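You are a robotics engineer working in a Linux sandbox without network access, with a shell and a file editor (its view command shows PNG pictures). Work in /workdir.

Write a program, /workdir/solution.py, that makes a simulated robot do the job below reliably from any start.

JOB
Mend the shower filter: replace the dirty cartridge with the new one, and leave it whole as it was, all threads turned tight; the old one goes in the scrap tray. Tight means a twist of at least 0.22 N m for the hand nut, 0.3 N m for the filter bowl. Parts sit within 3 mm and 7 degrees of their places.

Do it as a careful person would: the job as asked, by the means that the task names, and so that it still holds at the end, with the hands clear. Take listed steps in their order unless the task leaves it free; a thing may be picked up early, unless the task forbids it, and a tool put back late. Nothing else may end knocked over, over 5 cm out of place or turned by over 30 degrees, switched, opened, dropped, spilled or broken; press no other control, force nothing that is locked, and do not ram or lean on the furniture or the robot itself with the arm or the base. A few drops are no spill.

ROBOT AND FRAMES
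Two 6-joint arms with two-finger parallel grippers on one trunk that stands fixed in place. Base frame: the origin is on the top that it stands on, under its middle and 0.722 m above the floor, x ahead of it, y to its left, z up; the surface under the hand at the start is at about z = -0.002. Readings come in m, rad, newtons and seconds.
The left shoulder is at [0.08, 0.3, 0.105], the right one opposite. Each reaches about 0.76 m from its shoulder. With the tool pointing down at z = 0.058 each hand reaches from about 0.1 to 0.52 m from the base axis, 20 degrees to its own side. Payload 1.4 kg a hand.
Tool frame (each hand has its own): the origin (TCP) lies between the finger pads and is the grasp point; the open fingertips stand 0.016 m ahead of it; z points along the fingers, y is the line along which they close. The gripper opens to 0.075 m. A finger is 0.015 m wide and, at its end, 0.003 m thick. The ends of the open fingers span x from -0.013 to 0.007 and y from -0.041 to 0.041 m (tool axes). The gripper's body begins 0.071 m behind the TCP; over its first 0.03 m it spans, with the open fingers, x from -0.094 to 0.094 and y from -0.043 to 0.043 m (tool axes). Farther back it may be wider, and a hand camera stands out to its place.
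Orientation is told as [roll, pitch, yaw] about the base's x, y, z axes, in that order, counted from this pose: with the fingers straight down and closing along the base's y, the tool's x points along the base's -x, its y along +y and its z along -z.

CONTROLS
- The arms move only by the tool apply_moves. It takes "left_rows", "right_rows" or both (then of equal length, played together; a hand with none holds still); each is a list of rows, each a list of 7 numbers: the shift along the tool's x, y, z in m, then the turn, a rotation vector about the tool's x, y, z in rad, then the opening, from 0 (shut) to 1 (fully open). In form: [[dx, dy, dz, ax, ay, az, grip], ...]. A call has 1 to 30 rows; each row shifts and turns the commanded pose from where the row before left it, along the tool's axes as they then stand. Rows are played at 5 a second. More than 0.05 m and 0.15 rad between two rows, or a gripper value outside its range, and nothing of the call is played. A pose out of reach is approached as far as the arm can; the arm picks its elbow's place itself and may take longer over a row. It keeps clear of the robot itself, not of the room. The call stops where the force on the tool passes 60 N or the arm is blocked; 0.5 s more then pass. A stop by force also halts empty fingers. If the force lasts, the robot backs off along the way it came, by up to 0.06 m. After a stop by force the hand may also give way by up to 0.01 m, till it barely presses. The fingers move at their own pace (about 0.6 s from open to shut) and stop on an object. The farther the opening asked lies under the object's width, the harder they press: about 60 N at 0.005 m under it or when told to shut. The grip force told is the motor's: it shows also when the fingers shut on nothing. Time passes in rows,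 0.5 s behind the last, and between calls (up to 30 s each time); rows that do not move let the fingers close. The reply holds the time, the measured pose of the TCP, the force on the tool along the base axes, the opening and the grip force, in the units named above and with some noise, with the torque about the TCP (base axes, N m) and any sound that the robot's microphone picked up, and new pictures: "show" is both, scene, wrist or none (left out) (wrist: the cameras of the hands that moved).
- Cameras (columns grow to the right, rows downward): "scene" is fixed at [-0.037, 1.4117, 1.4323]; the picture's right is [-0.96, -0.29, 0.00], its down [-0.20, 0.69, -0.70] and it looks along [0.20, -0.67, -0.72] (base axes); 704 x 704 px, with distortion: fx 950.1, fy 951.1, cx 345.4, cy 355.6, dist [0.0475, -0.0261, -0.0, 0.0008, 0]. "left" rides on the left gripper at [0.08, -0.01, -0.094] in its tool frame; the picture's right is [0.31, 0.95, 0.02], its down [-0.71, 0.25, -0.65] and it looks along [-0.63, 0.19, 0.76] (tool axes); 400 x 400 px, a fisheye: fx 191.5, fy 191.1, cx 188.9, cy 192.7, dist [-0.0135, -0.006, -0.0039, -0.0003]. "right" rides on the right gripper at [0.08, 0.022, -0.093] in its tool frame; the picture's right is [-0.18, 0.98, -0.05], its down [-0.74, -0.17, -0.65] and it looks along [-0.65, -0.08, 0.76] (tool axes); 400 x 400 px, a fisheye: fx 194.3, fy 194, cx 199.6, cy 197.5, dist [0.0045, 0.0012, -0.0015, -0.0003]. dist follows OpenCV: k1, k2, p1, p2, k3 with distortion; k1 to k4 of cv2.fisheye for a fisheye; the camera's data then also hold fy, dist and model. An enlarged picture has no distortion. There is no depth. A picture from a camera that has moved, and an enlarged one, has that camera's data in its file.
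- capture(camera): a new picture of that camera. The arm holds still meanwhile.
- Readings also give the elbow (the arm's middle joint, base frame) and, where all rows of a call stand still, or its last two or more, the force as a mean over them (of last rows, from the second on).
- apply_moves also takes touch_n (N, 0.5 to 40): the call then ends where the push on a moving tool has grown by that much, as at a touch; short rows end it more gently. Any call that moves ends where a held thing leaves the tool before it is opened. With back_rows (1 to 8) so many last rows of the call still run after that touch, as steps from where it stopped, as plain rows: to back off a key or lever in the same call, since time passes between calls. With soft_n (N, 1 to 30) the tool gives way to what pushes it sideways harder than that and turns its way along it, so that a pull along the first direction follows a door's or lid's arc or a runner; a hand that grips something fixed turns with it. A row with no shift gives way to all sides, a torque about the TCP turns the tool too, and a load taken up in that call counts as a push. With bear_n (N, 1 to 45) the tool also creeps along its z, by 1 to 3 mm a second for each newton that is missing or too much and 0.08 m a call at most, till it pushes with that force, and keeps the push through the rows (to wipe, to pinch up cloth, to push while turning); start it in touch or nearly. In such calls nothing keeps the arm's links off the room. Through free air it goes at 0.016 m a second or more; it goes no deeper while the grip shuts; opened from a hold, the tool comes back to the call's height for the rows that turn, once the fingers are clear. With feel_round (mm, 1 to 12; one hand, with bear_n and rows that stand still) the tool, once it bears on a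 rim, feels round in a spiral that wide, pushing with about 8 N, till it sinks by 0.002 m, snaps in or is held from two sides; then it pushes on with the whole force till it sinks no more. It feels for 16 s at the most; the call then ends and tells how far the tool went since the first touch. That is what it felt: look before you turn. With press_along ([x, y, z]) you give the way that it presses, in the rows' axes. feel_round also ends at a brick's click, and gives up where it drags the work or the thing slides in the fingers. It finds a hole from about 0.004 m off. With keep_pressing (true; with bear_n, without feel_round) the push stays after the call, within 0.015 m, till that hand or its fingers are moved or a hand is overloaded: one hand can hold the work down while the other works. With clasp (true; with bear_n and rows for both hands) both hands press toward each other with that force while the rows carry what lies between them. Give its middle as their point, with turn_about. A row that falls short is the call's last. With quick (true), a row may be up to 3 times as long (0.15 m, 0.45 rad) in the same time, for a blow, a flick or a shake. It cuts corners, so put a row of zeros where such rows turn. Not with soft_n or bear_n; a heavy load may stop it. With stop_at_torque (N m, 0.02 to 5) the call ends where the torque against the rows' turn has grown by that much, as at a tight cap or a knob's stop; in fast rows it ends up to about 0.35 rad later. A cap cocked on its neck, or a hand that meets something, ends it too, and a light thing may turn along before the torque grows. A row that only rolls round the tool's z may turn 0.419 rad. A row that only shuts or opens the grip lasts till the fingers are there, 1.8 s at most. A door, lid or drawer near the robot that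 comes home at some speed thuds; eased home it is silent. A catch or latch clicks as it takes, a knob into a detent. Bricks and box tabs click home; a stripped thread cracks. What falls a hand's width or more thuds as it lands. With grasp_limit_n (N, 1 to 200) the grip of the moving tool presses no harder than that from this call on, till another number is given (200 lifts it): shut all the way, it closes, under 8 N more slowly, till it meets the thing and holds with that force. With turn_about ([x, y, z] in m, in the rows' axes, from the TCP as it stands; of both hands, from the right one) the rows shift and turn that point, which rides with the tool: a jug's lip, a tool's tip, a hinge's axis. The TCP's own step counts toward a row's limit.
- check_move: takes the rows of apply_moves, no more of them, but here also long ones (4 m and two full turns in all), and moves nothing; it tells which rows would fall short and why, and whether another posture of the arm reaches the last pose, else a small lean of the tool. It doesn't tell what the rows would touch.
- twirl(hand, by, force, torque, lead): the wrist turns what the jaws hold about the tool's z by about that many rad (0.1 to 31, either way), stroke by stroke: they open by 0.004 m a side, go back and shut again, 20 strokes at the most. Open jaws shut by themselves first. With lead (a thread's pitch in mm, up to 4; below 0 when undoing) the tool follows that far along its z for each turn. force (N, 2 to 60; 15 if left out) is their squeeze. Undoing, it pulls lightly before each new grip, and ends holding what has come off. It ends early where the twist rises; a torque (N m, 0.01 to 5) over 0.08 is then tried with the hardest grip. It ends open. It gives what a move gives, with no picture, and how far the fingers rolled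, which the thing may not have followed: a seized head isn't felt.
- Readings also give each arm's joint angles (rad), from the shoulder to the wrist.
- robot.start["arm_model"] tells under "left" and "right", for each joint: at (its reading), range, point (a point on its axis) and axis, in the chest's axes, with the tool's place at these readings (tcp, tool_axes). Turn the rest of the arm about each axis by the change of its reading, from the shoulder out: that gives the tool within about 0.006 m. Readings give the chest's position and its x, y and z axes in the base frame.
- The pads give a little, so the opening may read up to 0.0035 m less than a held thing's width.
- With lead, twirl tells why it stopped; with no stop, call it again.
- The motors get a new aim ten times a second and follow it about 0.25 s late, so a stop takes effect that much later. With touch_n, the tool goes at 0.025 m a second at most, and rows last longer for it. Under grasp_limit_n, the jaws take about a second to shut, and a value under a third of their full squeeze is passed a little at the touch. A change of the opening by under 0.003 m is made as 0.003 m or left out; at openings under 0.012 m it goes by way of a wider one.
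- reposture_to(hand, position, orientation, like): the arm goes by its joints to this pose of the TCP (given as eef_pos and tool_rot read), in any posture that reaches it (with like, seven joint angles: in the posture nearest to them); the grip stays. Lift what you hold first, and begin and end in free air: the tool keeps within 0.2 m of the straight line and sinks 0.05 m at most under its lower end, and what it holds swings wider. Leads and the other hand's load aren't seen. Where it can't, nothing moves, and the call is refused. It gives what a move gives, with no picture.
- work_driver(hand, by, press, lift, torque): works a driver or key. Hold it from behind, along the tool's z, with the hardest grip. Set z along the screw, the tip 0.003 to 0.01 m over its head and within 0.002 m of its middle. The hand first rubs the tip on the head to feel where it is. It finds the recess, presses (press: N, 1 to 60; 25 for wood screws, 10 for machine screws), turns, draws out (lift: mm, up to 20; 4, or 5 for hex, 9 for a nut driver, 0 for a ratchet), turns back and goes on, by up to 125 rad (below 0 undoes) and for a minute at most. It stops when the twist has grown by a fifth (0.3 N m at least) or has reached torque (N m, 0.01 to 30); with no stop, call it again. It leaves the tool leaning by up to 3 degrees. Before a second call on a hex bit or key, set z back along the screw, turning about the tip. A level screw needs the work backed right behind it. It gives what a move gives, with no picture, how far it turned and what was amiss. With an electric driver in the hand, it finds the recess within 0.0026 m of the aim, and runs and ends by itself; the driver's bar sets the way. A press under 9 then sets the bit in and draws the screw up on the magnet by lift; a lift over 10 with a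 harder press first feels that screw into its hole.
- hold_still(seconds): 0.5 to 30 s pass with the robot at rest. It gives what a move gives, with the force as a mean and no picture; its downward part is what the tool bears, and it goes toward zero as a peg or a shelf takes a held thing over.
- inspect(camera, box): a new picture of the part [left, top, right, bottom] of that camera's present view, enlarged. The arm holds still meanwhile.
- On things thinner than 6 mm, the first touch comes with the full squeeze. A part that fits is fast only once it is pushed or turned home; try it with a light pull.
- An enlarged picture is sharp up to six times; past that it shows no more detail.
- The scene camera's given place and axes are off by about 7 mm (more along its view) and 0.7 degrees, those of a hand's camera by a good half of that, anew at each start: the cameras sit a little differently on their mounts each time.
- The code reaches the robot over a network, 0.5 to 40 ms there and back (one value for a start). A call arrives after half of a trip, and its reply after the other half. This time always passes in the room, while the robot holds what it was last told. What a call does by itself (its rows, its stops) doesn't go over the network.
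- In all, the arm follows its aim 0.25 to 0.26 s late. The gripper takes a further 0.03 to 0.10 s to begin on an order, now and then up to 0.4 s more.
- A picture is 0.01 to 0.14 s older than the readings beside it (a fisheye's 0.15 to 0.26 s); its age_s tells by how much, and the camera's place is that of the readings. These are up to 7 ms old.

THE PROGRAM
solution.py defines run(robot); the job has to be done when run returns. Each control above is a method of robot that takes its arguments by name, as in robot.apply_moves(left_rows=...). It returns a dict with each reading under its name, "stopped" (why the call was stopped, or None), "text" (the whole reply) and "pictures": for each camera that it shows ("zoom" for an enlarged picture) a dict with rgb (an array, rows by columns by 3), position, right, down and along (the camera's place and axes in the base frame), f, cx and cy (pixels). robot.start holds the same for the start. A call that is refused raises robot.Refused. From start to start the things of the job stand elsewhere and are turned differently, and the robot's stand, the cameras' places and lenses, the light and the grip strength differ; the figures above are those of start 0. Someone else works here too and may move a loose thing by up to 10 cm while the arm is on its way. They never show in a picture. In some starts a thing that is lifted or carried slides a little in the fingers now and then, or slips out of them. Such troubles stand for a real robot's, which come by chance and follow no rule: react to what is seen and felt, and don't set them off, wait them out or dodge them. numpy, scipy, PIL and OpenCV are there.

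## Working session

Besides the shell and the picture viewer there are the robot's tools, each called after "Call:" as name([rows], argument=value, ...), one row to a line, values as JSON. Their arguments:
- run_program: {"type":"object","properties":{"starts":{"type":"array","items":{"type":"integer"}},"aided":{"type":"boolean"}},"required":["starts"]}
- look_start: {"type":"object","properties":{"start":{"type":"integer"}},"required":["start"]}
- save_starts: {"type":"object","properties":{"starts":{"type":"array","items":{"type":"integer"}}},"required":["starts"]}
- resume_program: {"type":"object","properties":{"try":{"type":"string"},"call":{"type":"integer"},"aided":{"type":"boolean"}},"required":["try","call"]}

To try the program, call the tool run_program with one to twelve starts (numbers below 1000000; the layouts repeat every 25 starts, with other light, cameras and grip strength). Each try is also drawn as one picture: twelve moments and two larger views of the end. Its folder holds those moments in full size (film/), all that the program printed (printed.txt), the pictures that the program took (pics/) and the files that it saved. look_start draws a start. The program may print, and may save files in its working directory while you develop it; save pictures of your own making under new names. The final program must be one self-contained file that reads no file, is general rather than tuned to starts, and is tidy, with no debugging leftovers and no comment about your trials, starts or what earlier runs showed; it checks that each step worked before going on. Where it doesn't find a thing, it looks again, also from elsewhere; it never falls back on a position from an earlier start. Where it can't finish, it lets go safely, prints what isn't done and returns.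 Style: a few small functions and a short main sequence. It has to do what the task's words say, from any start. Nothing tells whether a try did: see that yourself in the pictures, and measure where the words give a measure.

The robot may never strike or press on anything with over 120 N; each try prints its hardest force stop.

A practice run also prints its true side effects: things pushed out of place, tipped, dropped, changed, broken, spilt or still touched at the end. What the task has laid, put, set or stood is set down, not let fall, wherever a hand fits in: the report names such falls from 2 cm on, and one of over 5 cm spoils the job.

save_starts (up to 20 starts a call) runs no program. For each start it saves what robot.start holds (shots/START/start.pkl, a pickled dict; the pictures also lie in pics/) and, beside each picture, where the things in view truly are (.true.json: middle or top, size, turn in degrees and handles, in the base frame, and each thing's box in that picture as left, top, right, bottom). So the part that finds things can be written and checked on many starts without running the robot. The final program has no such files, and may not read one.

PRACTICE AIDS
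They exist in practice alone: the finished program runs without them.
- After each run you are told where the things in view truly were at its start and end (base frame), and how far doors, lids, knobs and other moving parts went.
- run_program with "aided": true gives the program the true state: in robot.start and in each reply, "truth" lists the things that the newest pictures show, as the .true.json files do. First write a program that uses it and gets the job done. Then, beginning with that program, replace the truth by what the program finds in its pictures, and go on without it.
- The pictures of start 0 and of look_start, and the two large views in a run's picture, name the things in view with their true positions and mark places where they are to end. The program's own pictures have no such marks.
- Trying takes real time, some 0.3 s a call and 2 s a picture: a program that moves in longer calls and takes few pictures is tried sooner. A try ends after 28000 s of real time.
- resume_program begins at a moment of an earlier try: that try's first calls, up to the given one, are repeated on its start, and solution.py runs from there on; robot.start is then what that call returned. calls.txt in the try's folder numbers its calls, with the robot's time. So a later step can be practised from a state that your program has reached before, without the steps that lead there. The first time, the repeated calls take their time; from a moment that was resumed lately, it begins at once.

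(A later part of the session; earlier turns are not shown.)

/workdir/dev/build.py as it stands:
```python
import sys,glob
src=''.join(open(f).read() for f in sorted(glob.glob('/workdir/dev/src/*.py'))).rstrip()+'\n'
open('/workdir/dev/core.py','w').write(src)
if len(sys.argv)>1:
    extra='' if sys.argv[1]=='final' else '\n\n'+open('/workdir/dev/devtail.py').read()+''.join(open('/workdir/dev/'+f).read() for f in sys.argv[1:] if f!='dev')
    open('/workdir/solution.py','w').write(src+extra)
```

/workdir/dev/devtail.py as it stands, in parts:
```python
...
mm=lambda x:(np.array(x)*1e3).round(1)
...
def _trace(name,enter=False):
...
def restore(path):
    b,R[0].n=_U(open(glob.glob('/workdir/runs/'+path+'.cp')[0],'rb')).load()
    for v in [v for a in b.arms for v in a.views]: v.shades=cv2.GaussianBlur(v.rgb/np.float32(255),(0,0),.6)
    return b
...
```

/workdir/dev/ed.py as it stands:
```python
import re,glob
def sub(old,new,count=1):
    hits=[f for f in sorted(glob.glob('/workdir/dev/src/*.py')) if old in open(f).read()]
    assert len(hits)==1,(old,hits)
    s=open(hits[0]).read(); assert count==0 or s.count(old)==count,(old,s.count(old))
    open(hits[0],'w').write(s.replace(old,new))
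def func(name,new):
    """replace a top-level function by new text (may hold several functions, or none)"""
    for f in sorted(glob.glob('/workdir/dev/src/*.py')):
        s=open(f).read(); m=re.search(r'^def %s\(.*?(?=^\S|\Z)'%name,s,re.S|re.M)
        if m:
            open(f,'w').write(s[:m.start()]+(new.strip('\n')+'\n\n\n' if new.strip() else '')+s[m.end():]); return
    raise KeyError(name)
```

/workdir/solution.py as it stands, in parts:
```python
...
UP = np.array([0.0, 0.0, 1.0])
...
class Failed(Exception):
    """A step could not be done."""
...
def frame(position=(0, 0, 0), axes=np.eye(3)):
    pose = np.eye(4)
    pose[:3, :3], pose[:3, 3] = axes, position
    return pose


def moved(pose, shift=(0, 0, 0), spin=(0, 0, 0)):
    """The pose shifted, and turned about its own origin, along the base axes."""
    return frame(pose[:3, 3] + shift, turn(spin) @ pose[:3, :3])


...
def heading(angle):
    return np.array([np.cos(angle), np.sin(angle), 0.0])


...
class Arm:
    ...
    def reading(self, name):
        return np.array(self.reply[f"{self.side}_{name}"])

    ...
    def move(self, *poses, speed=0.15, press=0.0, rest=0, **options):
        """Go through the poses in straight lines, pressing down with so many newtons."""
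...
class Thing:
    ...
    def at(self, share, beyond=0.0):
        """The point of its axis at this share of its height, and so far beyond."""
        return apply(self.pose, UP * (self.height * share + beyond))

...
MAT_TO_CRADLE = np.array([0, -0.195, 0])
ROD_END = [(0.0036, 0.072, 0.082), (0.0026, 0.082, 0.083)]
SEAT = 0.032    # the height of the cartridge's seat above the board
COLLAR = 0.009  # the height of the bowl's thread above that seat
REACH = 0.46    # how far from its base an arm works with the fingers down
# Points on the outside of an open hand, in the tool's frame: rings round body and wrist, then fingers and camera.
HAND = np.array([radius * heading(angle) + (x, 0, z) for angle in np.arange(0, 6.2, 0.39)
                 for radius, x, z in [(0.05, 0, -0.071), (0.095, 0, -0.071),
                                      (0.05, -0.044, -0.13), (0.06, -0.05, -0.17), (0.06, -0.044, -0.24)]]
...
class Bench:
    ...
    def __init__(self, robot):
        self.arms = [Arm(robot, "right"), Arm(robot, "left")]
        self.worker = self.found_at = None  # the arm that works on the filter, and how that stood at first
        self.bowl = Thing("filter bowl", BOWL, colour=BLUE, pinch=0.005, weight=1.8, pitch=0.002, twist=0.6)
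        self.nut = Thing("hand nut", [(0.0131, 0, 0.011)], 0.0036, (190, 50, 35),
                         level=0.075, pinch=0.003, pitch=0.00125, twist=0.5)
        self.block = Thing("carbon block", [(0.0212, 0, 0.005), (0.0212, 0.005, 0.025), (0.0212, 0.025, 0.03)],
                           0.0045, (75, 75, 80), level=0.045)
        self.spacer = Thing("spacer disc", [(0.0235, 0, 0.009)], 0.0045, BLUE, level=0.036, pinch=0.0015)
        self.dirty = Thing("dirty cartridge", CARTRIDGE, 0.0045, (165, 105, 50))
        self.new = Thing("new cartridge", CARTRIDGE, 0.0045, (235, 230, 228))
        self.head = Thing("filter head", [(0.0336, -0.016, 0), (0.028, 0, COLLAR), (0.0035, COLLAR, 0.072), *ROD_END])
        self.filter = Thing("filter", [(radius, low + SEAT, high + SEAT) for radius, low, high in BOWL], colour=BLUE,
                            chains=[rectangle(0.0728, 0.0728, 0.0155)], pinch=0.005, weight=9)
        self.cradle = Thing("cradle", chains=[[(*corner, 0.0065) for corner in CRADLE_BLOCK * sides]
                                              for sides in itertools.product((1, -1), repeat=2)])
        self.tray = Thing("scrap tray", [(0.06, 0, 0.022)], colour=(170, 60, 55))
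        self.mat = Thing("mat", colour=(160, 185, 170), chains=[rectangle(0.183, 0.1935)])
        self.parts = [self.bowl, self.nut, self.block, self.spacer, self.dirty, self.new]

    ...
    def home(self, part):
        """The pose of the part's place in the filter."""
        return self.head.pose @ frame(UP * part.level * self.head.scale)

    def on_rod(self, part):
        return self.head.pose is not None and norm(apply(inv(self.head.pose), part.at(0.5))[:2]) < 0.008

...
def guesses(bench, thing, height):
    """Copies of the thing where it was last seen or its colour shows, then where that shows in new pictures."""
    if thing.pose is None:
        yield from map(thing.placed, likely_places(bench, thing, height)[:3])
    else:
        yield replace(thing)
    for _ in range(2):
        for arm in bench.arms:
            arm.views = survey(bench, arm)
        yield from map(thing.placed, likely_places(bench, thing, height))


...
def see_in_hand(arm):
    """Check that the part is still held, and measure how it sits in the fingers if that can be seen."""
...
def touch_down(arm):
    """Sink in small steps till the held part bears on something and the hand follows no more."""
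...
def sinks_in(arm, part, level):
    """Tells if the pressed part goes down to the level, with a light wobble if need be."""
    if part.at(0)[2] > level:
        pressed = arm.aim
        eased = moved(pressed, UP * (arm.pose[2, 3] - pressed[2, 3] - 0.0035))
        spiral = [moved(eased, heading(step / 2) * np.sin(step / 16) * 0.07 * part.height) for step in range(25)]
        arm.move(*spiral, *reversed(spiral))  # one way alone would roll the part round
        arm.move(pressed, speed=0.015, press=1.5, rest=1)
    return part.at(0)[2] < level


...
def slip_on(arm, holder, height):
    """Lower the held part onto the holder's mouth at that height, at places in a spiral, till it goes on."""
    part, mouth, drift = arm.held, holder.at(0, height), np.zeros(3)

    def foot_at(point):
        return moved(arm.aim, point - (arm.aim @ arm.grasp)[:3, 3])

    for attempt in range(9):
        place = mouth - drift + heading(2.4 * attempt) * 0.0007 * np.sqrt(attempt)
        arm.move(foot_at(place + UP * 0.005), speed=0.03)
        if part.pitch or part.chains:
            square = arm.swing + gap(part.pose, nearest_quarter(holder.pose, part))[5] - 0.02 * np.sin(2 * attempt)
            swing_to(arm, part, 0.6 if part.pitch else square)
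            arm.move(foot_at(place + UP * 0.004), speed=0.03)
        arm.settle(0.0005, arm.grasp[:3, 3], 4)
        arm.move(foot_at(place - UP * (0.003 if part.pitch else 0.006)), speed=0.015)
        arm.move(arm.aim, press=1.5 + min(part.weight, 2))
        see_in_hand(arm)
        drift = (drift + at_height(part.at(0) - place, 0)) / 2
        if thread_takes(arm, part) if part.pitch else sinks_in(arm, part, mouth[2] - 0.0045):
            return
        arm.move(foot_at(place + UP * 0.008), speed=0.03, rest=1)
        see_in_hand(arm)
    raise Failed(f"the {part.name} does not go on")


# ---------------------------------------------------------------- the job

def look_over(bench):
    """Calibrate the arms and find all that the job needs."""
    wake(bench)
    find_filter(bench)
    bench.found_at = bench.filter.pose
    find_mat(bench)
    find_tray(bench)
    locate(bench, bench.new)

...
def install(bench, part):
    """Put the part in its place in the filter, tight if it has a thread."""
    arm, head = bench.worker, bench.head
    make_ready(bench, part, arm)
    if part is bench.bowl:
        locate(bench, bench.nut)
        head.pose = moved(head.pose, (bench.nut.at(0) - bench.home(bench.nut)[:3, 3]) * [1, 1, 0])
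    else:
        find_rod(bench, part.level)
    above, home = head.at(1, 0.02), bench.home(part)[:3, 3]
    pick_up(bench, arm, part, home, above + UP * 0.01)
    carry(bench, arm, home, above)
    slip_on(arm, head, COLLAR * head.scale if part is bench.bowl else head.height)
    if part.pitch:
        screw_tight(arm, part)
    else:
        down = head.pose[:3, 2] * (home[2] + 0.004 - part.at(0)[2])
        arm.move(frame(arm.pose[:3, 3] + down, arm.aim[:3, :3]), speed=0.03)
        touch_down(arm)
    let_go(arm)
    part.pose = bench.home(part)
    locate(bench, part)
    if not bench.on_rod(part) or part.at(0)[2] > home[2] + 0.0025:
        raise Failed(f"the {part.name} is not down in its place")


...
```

```bash
cd /workdir/dev; cat devtail.py; cat e14.py; grep CHECKP ../runs/029_start127/out.txt ../runs/029_start142/out.txt | cut -c1-90
```

```text
# ======== dev only
import sys, pickle, time, traceback, glob, os, copy
np.set_printoptions(suppress=True, linewidth=250, precision=4)
G=globals(); R=[None]; VIEWS=[]; EXTRA={}; FITS=[]
class Log:
    def __init__(s, robot): s.r=robot; s.log=[('start',{},robot.start)]; s.start=robot.start; s.Refused=robot.Refused; s.T={}; s.see(robot.start); s.n=0; s.t=0
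    def see(s,o):
        for t in o.get('truth',[]):
            if 'centre' in t: s.T[t['name']]=t
    def __getattr__(s, n):
        def f(**k):
            o=getattr(s.r,n)(**k); s.n+=1; s.see(o); s.t=o.get('time',s.t)
            s.log.append((n,k,{a:b for a,b in o.items() if a not in ('left','right','scene','zoom','pictures')}))
            if o.get('stopped'): print('  STOP call',s.n,o['stopped'][:150])
            if 'out of reach' in o['text']: print('  STOP call',s.n,[l[50:160] for l in o['text'].split('\n') if 'out of reach' in l])
            snd=[l for l in o['text'].split('\n') if 'sound' in l or 'heard' in l]
            if snd: print('  SOUND call',s.n,snd)
            if os.path.exists('/workdir/dev/HALT') or os.path.exists('HALT'): raise KeyboardInterrupt
            return o
        return f
    def tr(s,name):
        t=s.T.get(name); return t and (t['centre'],t['yaw'],t['tilt'])
_look=Arm.look
def _lk(self,*a,**k):
    v=_look(self,*a,**k); v.n=self.robot.n; v.truth=dict(self.robot.T); v.side=self.side; v.i=len(VIEWS)
    VIEWS.append({k:cv2.imencode('.jpg',x,[1,97])[1] if k=='rgb' else x for k,x in v.__dict__.items() if k not in('shades','slopes')} if len(VIEWS)>40 else v.__dict__); return v
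Arm.look=_lk
mm=lambda x:(np.array(x)*1e3).round(1)
_fit=fit
def fit(thing,views,*a,**k):
    before=replace(thing); sh=_fit(thing,views,*a,**k); who=sys._getframe(1).f_code.co_name
    FITS.append((R[0].n,who,before.__dict__,dict(thing.__dict__),[v.i for v in views],a,k,sh))
    if who!='best_fit': _say(who,thing,sh,before)
    return sh
def _say(who,thing,sh,before):
    t=R[0].T.get(thing.name if thing.name!='filter' else 'filter head'); print(R[0].n,f'   fit {who} {thing.name} {sh:.2f} at',mm(thing.at(.5)),'d',mm(thing.at(.5)-before.at(.5)),'tilt',np.degrees(np.r_[thing.tilt[:2],[bearing(thing.pose[:3,0])]*bool(len(thing.chains))]).round(1),f's{thing.scale:.3f}',*(['err',mm(thing.at(.5)-t['centre']),t['tilt']] if t else []))
_best=best_fit
def best_fit(trials,*a,**k):
    b=replace(trials[0]); sh,t=_best(trials,*a,**k); _say(f'best{len(trials)}',t,sh,b); return sh,t
def _trace(name,enter=False):
    f=G[name]
    def g(*a,**k):
        names=[x.name if isinstance(x,Thing) else x.side if isinstance(x,Arm) else x.round(3) if isinstance(x,np.ndarray) else round(x,2) for x in a if isinstance(x,(Thing,Arm,float,int)) or getattr(x,'shape',0)==(3,)]
        if enter: print(R[0].n,f't{R[0].t:.0f} >',name,*names)
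        r=f(*a,**k); arm=next((x for x in a if isinstance(x,Arm)),None)
        if not enter: print(R[0].n,' <',name,*names,bool(r) if r is not None else '',*(state(arm) if arm else []))
        return r
    g.__name__=name; G[name]=g
def state(arm): return 'z',mm(apply(arm.pose,PINCH)[2]),'lag',mm(gap(arm.pose,arm.aim)[[0,1,2,5]]),'w',mm(arm.reading('gripper_width')),'Tz',arm.reading('ft_torque')[2],R[0].tr('filter head') or ''
for _n in 'put_back hold_over put_aside scrap install seat locate pick_up set_down slip_on screw_tight recover find_tray survey'.split():
    if _n in G: _trace(_n,True)
for _n in 'shut_on comes_off touch_down see_tray thread_takes'.split(): _trace(_n)
_move=Arm.move
def _mv(self,*p,**k):
    r=_move(self,*p,**k); who=sys._getframe(1).f_code.co_name
    if k.get('press') or who=='comes_off' and 'speed' in k: print(R[0].n,'  ',who,f'sw{self.swing:.2f}',*state(self),*(['foot',mm(self.held.at(0)-sys._getframe(1).f_locals['mouth'])] if who=='slip_on' else []))
    return r
Arm.move=_mv
class _P(pickle.Pickler):
    def persistent_id(s,o): return 'robot' if isinstance(o,Log) else o.__name__ if isinstance(o,type) and o.__name__ in('Bench','Arm','View','Thing') else None
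class _U(pickle.Unpickler):
    def persistent_load(s,p): return R[0] if p=='robot' else G[p]
def save(bench,name):
    vs=[v for a in bench.arms for v in a.views+[a.lens]]; keep=[v.shades for v in vs]
    for v in vs: v.shades=None
    _P(open(name+'.cp','wb')).dump((bench,R[0].n)); print('CHECKPOINT',name,'call',R[0].n)
    for v,k in zip(vs,keep): v.shades=k
def restore(path):
    b,R[0].n=_U(open(glob.glob('/workdir/runs/'+path+'.cp')[0],'rb')).load()
    for v in [v for a in b.arms for v in a.views]: v.shades=cv2.GaussianBlur(v.rgb/np.float32(255),(0,0),.6)
    return b
_persist=persist
def persist(bench,step,part):
    save(bench,step.__name__+'_'+part.name.split()[0]); return _persist(bench,step,part)
_recover=recover; TROUBLES=[0,4]
def recover(bench):
    traceback.print_exc(limit=-1,file=sys.stdout); TROUBLES[0]+=1
    if TROUBLES[0]>TROUBLES[1]: raise KeyboardInterrupt
    _recover(bench)
def dev(fn):
    def run(robot):
        out=sys.stdout; sys.stdout=open('out.txt','w',buffering=1); robot=R[0]=Log(robot); t=time.time()
        try: fn(robot)
        except BaseException: traceback.print_exc(file=sys.stdout); out.write('EXC '+traceback.format_exc()[-200:])
        finally:
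            pickle.dump(dict(log=robot.log,views=[{k:x for k,x in v.items() if k not in('shades','slopes')} for v in VIEWS],extra=dict(EXTRA,T=robot.T),fits=FITS),open('log.pkl','wb'))
            print('real time',round(time.time()-t),'cpu',round(time.process_time()),'sim',robot.t); sys.stdout.flush()
    return run
job=run; run=dev(job)
def curve(bench, part, sign, most, step=.025):
    arm=bench.worker
    lean,span=widest_stroke(arm,part.at(1,-part.pinch))
    take_hold(arm,part,lean,-sign*0.6,200); T=[]; p0=arm.pose
    for sw in sign*np.arange(-.6+step,.6,step):
        swing_to(arm,part,sw); t=-sign*arm.reading('ft_torque')[2]; T.append(f"{sign*gap(p0,arm.pose)[5]*1e2:.0f}:{t*100:.0f}")
        if t>most: break
    print('CURVE',part.name,sign,*T,[(n,R[0].T[n]['yaw'],R[0].T[n]['foot_top_z']) for n in (part.name,'carbon block')]); arm.move(arm.pose)
@dev
def run(robot):
    b=restore('024_start125/put_aside_filter')
    p=b.bowl; locate(b,p); screw_tight(b.worker,p); print('CURVE0',R[0].T[p.name],R[0].T['filter head']['yaw'])
    curve(b,p,1,2); let_go(b.worker)
../runs/029_start127/out.txt:CHECKPOINT seat_filter call 122
../runs/029_start127/out.txt:CHECKPOINT put_aside_filter call 150
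../runs/029_start127/out.txt:CHECKPOINT put_aside_hand call 257
../runs/029_start127/out.txt:CHECKPOINT put_aside_carbon call 449
../runs/029_start127/out.txt:CHECKPOINT put_aside_spacer call 494
../runs/029_start127/out.txt:CHECKPOINT scrap_dirty call 537
../runs/029_start127/out.txt:CHECKPOINT install_new call 601
../runs/029_start127/out.txt:CHECKPOINT install_spacer call 716
../runs/029_start127/out.txt:CHECKPOINT install_carbon call 779
../runs/029_start127/out.txt:CHECKPOINT install_hand call 839
../runs/029_start127/out.txt:CHECKPOINT install_filter call 1024
../runs/029_start142/out.txt:CHECKPOINT seat_filter call 221
../runs/029_start142/out.txt:CHECKPOINT put_aside_filter call 249
../runs/029_start142/out.txt:CHECKPOINT put_aside_hand call 379
../runs/029_start142/out.txt:CHECKPOINT put_aside_carbon call 606
../runs/029_start142/out.txt:CHECKPOINT put_aside_spacer call 651
../runs/029_start142/out.txt:CHECKPOINT scrap_dirty call 695
../runs/029_start142/out.txt:CHECKPOINT install_new call 818
../runs/029_start142/out.txt:CHECKPOINT install_spacer call 936
../runs/029_start142/out.txt:CHECKPOINT install_carbon call 997
../runs/029_start142/out.txt:CHECKPOINT install_hand call 1057
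../runs/029_start142/out.txt:CHECKPOINT install_filter call 1293
```

```bash
cd /workdir/dev; cp -r src src_v4; cat > p23.py <<'EOF'
from ed import *
sub('''        pressed = arm.aim
        eased = moved(pressed, UP * (arm.pose[2, 3] - pressed[2, 3] - 0.0035))
        spiral = [moved(eased, heading(step / 2) * np.sin(step / 16) * 0.07 * part.height) for step in range(25)]
''','''        pressed, widest = arm.aim, max(0.07 * part.height, 0.0025)
        eased = moved(pressed, UP * (arm.pose[2, 3] - pressed[2, 3] - 0.0035))
        spiral = [moved(eased, heading(step / 2) * np.sin(step / 16) * widest) for step in range(25)]
''')
sub('''    raise Failed(f"the {part.name} does not go on")
''','''    raise Failed(f"the {part.name} does not go on")


def slide_down(bench, arm):
    """Lead the held part past the ledge under the rod's thread, where it may catch, and down to its place."""
    part, head = arm.held, bench.head
    for level in (head.at(0, ROD_LEDGE * head.scale)[2] - 0.006, bench.home(part)[2, 3] + 0.005):
        down = head.pose[:3, 2] * (level - part.at(0)[2])
        arm.move(frame(arm.pose[:3, 3] + down, arm.aim[:3, :3]), speed=0.02, press=1.5)
        if not sinks_in(arm, part, level + 0.0015):
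            raise Failed(f"the {part.name} sticks on the rod")
    touch_down(arm)
''')
sub('''        down = head.pose[:3, 2] * (home[2] + 0.004 - part.at(0)[2])
        arm.move(frame(arm.pose[:3, 3] + down, arm.aim[:3, :3]), speed=0.03)
        touch_down(arm)
''','''        slide_down(bench, arm)
''')
sub('''ROD_END = [(0.0036, 0.072, 0.082), (0.0026, 0.082, 0.083)]
SEAT = 0.032    # the height of the cartridge's seat above the board
COLLAR = 0.009  # the height of the bowl's thread above that seat
REACH = 0.46    # how far from its base an arm works with the fingers down
''','''SEAT = 0.032       # the height of the cartridge's seat above the board
COLLAR = 0.009     # the height of the bowl's thread above that seat
ROD_LEDGE = 0.072  # the height above that seat at which the rod's thread begins
ROD = [(0.0035, COLLAR, ROD_LEDGE), (0.0036, ROD_LEDGE, 0.082), (0.0026, 0.082, 0.083)]
REACH = 0.46       # how far from its base an arm works with the fingers down
''')
sub("(0.0035, COLLAR, 0.072), *ROD_END])","*ROD])")
sub('''        yield replace(thing)
''','''        yield replace(thing)
        if thing in bench.parts and bench.on_rod(thing):
            yield replace(thing, pose=bench.home(thing))
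''')
EOF
python3 p23.py; cat > e16.py <<'EOF'
_slide=slide_down; _trace('sinks_in')
def slide_down(bench,arm):
    start=frame(arm.pose[:3,3],arm.aim[:3,:3])
    for k in range(8):
        arm.move(moved(start,heading(k*2.4)*.005),speed=.02); print('TRIAL',k,mm(arm.held.at(0)-bench.head.at(1)))
        try: _slide(bench,arm); print('  down',mm(arm.held.at(0)-bench.home(arm.held)[:3,3]),arm.reading('ft_force'))
        except Failed as e: print('  FAILED',e)
        see_in_hand(arm); arm.move(start,speed=.03)
    _slide(bench,arm)
@dev
def run(robot):
    b=restore('029_start127/install_spacer')
    install(b,b.spacer); install(b,b.block)
EOF
python3 build.py e16.py
```

```text
(no output)
```

Call:
resume_program(try="029_start127", call=716, aided=true)

```text
start 127: the program ran to its end; ended at 1490 s after 331 calls; force stops 0; side effects: none; picture: runs/045_start127/film.png
truly, at the start (base frame, m): new cartridge middle [0.316, -0.184, 0.019], turned 1.0 degrees; spacer disc middle [0.261, 0.341, 0.085], turned -81.0 degrees; carbon block middle [0.261, 0.341, 0.105], turned -82.0 degrees; filter bowl middle [0.262, 0.341, 0.104], turned 175.0 degrees; dirty cartridge middle [0.261, 0.341, 0.062], turned -81.0 degrees; scrap tray top [0.333, 0.206, 0.014], turned -178.0 degrees; scrap tray middle [0.333, 0.206, 0.021], turned -178.0 degrees; filter head middle [0.262, 0.341, 0.07], turned -82.0 degrees; service board middle [0.273, 0.262, 0.007], turned -82.0 degrees; cedar block middle [0.51, 0.38, 0.009], turned 71.0 degrees; teal t-shirt middle [0.536, 0.203, 0.03], its own corners (two of the hem, then the upper outer ends) [[0.612, 0.223, 0.0], [0.555, 0.198, 0.0], [0.501, 0.29, -0.001], [0.61, 0.142, -0.001]], the middle of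 its top edge [0.453, 0.227, 0.004], 20% lying open; blue dish middle [0.608, -0.23, 0.007], turned 93.0 degrees; folded yellow t-shirt middle [0.599, -0.051, 0.035], turned 99.0 degrees; folded red t-shirt middle [0.587, -0.045, 0.014], turned 97.0 degrees; linen tray middle [0.592, -0.049, 0.005], turned 98.0 degrees; filter leaflet middle [0.467, 0.655, 0.131], turned -82.0 degrees
truly, at the end (base frame, m): new cartridge middle [0.261, 0.341, 0.062], turned 81.0 degrees; spacer disc middle [0.262, 0.341, 0.085], turned -9.0 degrees; carbon block middle [0.26, 0.341, 0.105], turned -49.0 degrees; hand nut middle [0.19, 0.472, 0.016], turned -117.0 degrees; filter bowl middle [0.282, 0.618, 0.069], turned -139.0 degrees; dirty cartridge middle [0.332, 0.203, 0.033], turned -90.0 degrees; scrap tray top [0.333, 0.207, 0.014], turned -177.0 degrees; filter head middle [0.261, 0.341, 0.07], turned -82.0 degrees; service board middle [0.273, 0.263, 0.007], turned -82.0 degrees; scrap tray middle [0.333, 0.207, 0.021], turned -177.0 degrees; cedar block middle [0.51, 0.38, 0.009], turned 71.0 degrees; teal t-shirt middle [0.536, 0.203, 0.03], its own corners (two of the hem, then the upper outer ends) [[0.612, 0.223, 0.0], [0.555, 0.198, 0.0], [0.501, 0.29, -0.001], [0.61, 0.142, -0.001]], the middle of its top edge [0.453, 0.227, 0.004], 20% lying open; filter leaflet middle [0.467, 0.655, 0.131], turned -82.0 degrees
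```

```bash
cd /workdir/dev; grep -E "TRIAL|FAILED|  down|slide_down|  sinks_in" ../runs/045_start127/out.txt | sed -E 's/ sw[-0-9.]+//; s/ lag.*//; s/  +/ /g; s/\[ /[/g; s/^[0-9]+ //' | tr '\n' ' ' | sed 's/TRIAL/\nT/g' | cut -c1-170
```

```text
T 0 [1.7 -0.1 -9.6] slide_down z 123.8 sinks_in z 117.0 slide_down z 91.4  down [0.7 -0.7 -0.7] [-1.3 0.3 -1.7] 
T 1 [-0.8 0.8 -7.1] slide_down z 117.6 slide_down z 91.6  down [0.2 -0.4 -1.1] [-0.1 1.8 1.5] 
T 2 [0.3 -1.1 -8.8] slide_down z 123.5 sinks_in z 117.5 slide_down z 91.5  down [0.3 -0.2 -0.9] [-0.7 0.6 0.2] 
T 3 [1.6 1.6 -9.9] slide_down z 123.6 sinks_in z 116.5 slide_down z 92.5  down [0.5 0.6 -0.5] [-0.2 -0.3 0.2] 
T 4 [-0.6 0.3 -7.6] slide_down z 123.8 sinks_in z 118.5 slide_down z 92.9  down [0.4 0.2 -1.4] [-2. -0.4 -2. ] 
T 5 [1.8 -0.2 -9.8] slide_down z 124.0 sinks_in z 118.6 slide_down z 92.7  down [0.9 -0.8 -1.5] [-3.3 0.5 -3. ] 
T 6 [0. 1.8 -9.7] slide_down z 119.5 slide_down z 92.7  down [0.3 0.5 -1.1] [-1.2 0.3 -2.2] 
T 7 [0.1 -0.7 -8.3] slide_down z 123.8 sinks_in z 119.0 slide_down z 92.6  down [0.7 -0.4 -1.6] [-1.3 0.3 0.2] slide_down z 120.7 slide_down z 93.9 
T 0 [0.3 -1. -11.3] slide_down z 138.5 sinks_in z 130.9 slide_down z 114.2  down [0.4 -0.6 0.2] [-0.7 0. -2.9] 
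T 1 [-1.5 0.6 -7.7] slide_down z 130.9 slide_down z 113.6  down [-0.3 -0.5 0.1] [-1.6 1.2 -1.8] 
T 2 [-1.1 -1.1 -9.4] slide_down z 131.0 slide_down z 114.6  down [-0.3 0.2 0. ] [-0.1 -0.9 -0.8] 
T 3 [0.8 1.1 -8.7] slide_down z 138.4 sinks_in z 130.9 slide_down z 114.8  down [0.2 -0.6 -0.3] [-2.3 0. -1.5] 
T 4 [-1.5 -1. -7.5] slide_down z 130.8 slide_down z 113.2  down [-0.3 -0.8 -0.2] [-2.9 0.1 -2.5] 
T 5 [0.9 -0.6 -8.9] slide_down z 138.3 sinks_in z 130.6 slide_down z 114.4  down [0. -0.7 0. ] [1.6 -0.8 -0.2] 
T 6 [-1.3 1. -8.1] slide_down z 138.4 sinks_in z 138.2  FAILED the carbon block sticks on the rod 
T 7 [-1.6 -1.7 -8.2] slide_down z 130.7 slide_down z 113.1  down [-0.6 0.1 -0.4] [-2.1 0.3 0.4] slide_down z 132.0 slide_down z 114.4 
```

```bash
cd /workdir/dev; cat > x33.py <<'EOF'
import re,glob,collections,numpy as np
S=collections.defaultdict(list)
for f in sorted(glob.glob('/workdir/runs/02[149]_*/out.txt')+glob.glob('/workdir/runs/03[25678]_*/out.txt')+glob.glob('/workdir/runs/04*/out.txt')):
    for l in open(f):
        m=re.match(r'(\d+) +fit (\S+) ([a-z ]+) (\d\.\d\d) at \[ *(\S+) +(\S+) +([-\d.]+)',l)
        if m:
            who,name,sh,z=m[2],m[3],float(m[4]),float(m[7]); up=z>(85 if 'bowl' in name else 45)
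            S[(name,who if not who.startswith('best') or who=='best1' else 'bestN','up' if up else 'low')].append(sh)
for k,v in sorted(S.items()):
    if k[1]!='see_in_hand': print(*k,len(v),' '.join(f'{x:.2f}'[1:] for x in sorted(v)[:7]),'med',np.median(v).round(2))
EOF
python3 x33.py
```

```text
carbon block best1 low 18 .62 .66 .67 .69 .69 .70 .71 med 0.72
carbon block best1 up 35 .63 .65 .66 .66 .66 .66 .67 med 0.7
carbon block pick_up low 18 .71 .71 .72 .75 .76 .77 .77 med 0.78
carbon block pick_up up 17 .71 .72 .73 .73 .73 .73 .73 med 0.74
carbon block set_down low 17 .73 .75 .76 .77 .78 .78 .79 med 0.79
cradle bestN low 41 .39 .39 .40 .40 .41 .42 .42 med 0.46
dirty cartridge best1 low 7 .06 .27 .63 .65 .67 .68 .69 med 0.65
dirty cartridge best1 up 21 .52 .53 .54 .56 .56 .56 .57 med 0.58
dirty cartridge bestN low 4 .08 .09 .09 .64 med 0.09
dirty cartridge pick_up low 5 .68 .69 .71 .71 .72 med 0.71
dirty cartridge pick_up up 17 .53 .55 .56 .58 .58 .58 .59 med 0.6
dirty cartridge set_down low 22 .29 .64 .64 .64 .66 .67 .67 med 0.7
filter best1 up 5 .42 .44 .44 .45 .49 med 0.44
filter bestN up 181 .31 .43 .43 .43 .44 .44 .46 med 0.52
filter pick_up up 24 .55 .55 .55 .56 .56 .56 .57 med 0.58
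filter set_down up 7 .28 .28 .30 .30 .33 .48 .49 med 0.3
filter bowl best1 low 19 .16 .21 .51 .52 .52 .53 .53 med 0.54
filter bowl best1 up 34 .48 .50 .50 .50 .51 .51 .51 med 0.53
filter bowl bestN low 39 .25 .47 .52 .52 .52 .52 .52 med 0.54
filter bowl pick_up low 19 .55 .55 .55 .59 .59 .59 .59 med 0.59
filter bowl set_down low 17 .56 .58 .59 .59 .59 .60 .60 med 0.61
filter bowl take_hold up 246 .37 .38 .38 .40 .40 .40 .40 med 0.48
fingers find_mount low 66 .66 .66 .67 .69 .69 .69 .69 med 0.72
hand nut best1 low 18 .55 .59 .59 .59 .59 .61 .61 med 0.62
hand nut best1 up 53 .48 .53 .54 .57 .57 .57 .58 med 0.64
hand nut bestN low 3 .55 .55 .56 med 0.55
hand nut pick_up low 18 .57 .58 .59 .59 .60 .61 .62 med 0.62
hand nut set_down low 17 .63 .63 .63 .64 .65 .65 .65 med 0.66
hand nut take_hold up 474 .42 .43 .45 .47 .47 .47 .47 med 0.59
mat best1 low 33 .56 .61 .62 .62 .63 .65 .65 med 0.69
mat bestN low 33 .57 .63 .63 .64 .65 .65 .66 med 0.69
new cartridge best1 low 101 .08 .08 .09 .09 .10 .11 .11 med 0.66
new cartridge best1 up 17 .56 .57 .57 .58 .58 .59 .60 med 0.6
new cartridge bestN low 81 .12 .14 .14 .14 .17 .17 .17 med 0.29
new cartridge pick_up low 33 .44 .57 .65 .65 .68 .68 .70 med 0.72
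new cartridge set_down low 16 .62 .63 .70 .71 .72 .72 .73 med 0.74
rod best1 up 70 .49 .49 .49 .49 .49 .50 .50 med 0.55
spacer disc best1 low 18 .63 .64 .64 .65 .66 .67 .67 med 0.72
spacer disc best1 up 35 .51 .51 .52 .53 .54 .55 .56 med 0.63
spacer disc pick_up low 18 .71 .73 .74 .75 .75 .75 .76 med 0.77
spacer disc pick_up up 17 .63 .64 .65 .65 .66 .66 .66 med 0.67
spacer disc set_down low 17 .70 .74 .75 .76 .76 .76 .76 med 0.77
```

```bash
cd /workdir/dev; cat > x34.py <<'EOF'
import re,glob
o=[]
for f in sorted(glob.glob('/workdir/runs/02[149]_*/out.txt')+glob.glob('/workdir/runs/03[25678]_*/out.txt')+glob.glob('/workdir/runs/040*/out.txt')):
    v=[m[1][1:] for l in open(f) if (m:=re.match(r'\d+ +fit best1\d filter (\d\.\d\d)',l))]
    o.append((min(v[1::2]),f.split('/')[3][9:]))
print(*[a+'@'+b for a,b in sorted(o)])
EOF
python3 x34.py; python3 build.py final; cp ../solution.py final_v5.py; awk 'length>120' ../solution.py; python3 -c "import ast;ast.parse(open('/workdir/solution.py').read())"; diff final_v4.py final_v5.py | grep -c '^[<>]'
```

```text
.46@109 .46@184 .48@259 .49@311 .50@114 .50@136 .50@142 .52@103 .52@133 .52@134 .52@184 .52@233 .52@259 .52@359 .53@127 .53@141 .53@305 .54@115 .54@125 .54@303 .54@307 .54@34 .55@148 .55@234 .55@304 .55@310 .55@408 .55@59 .56@143 .56@302 .57@139 .58@308 .60@300
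32
```

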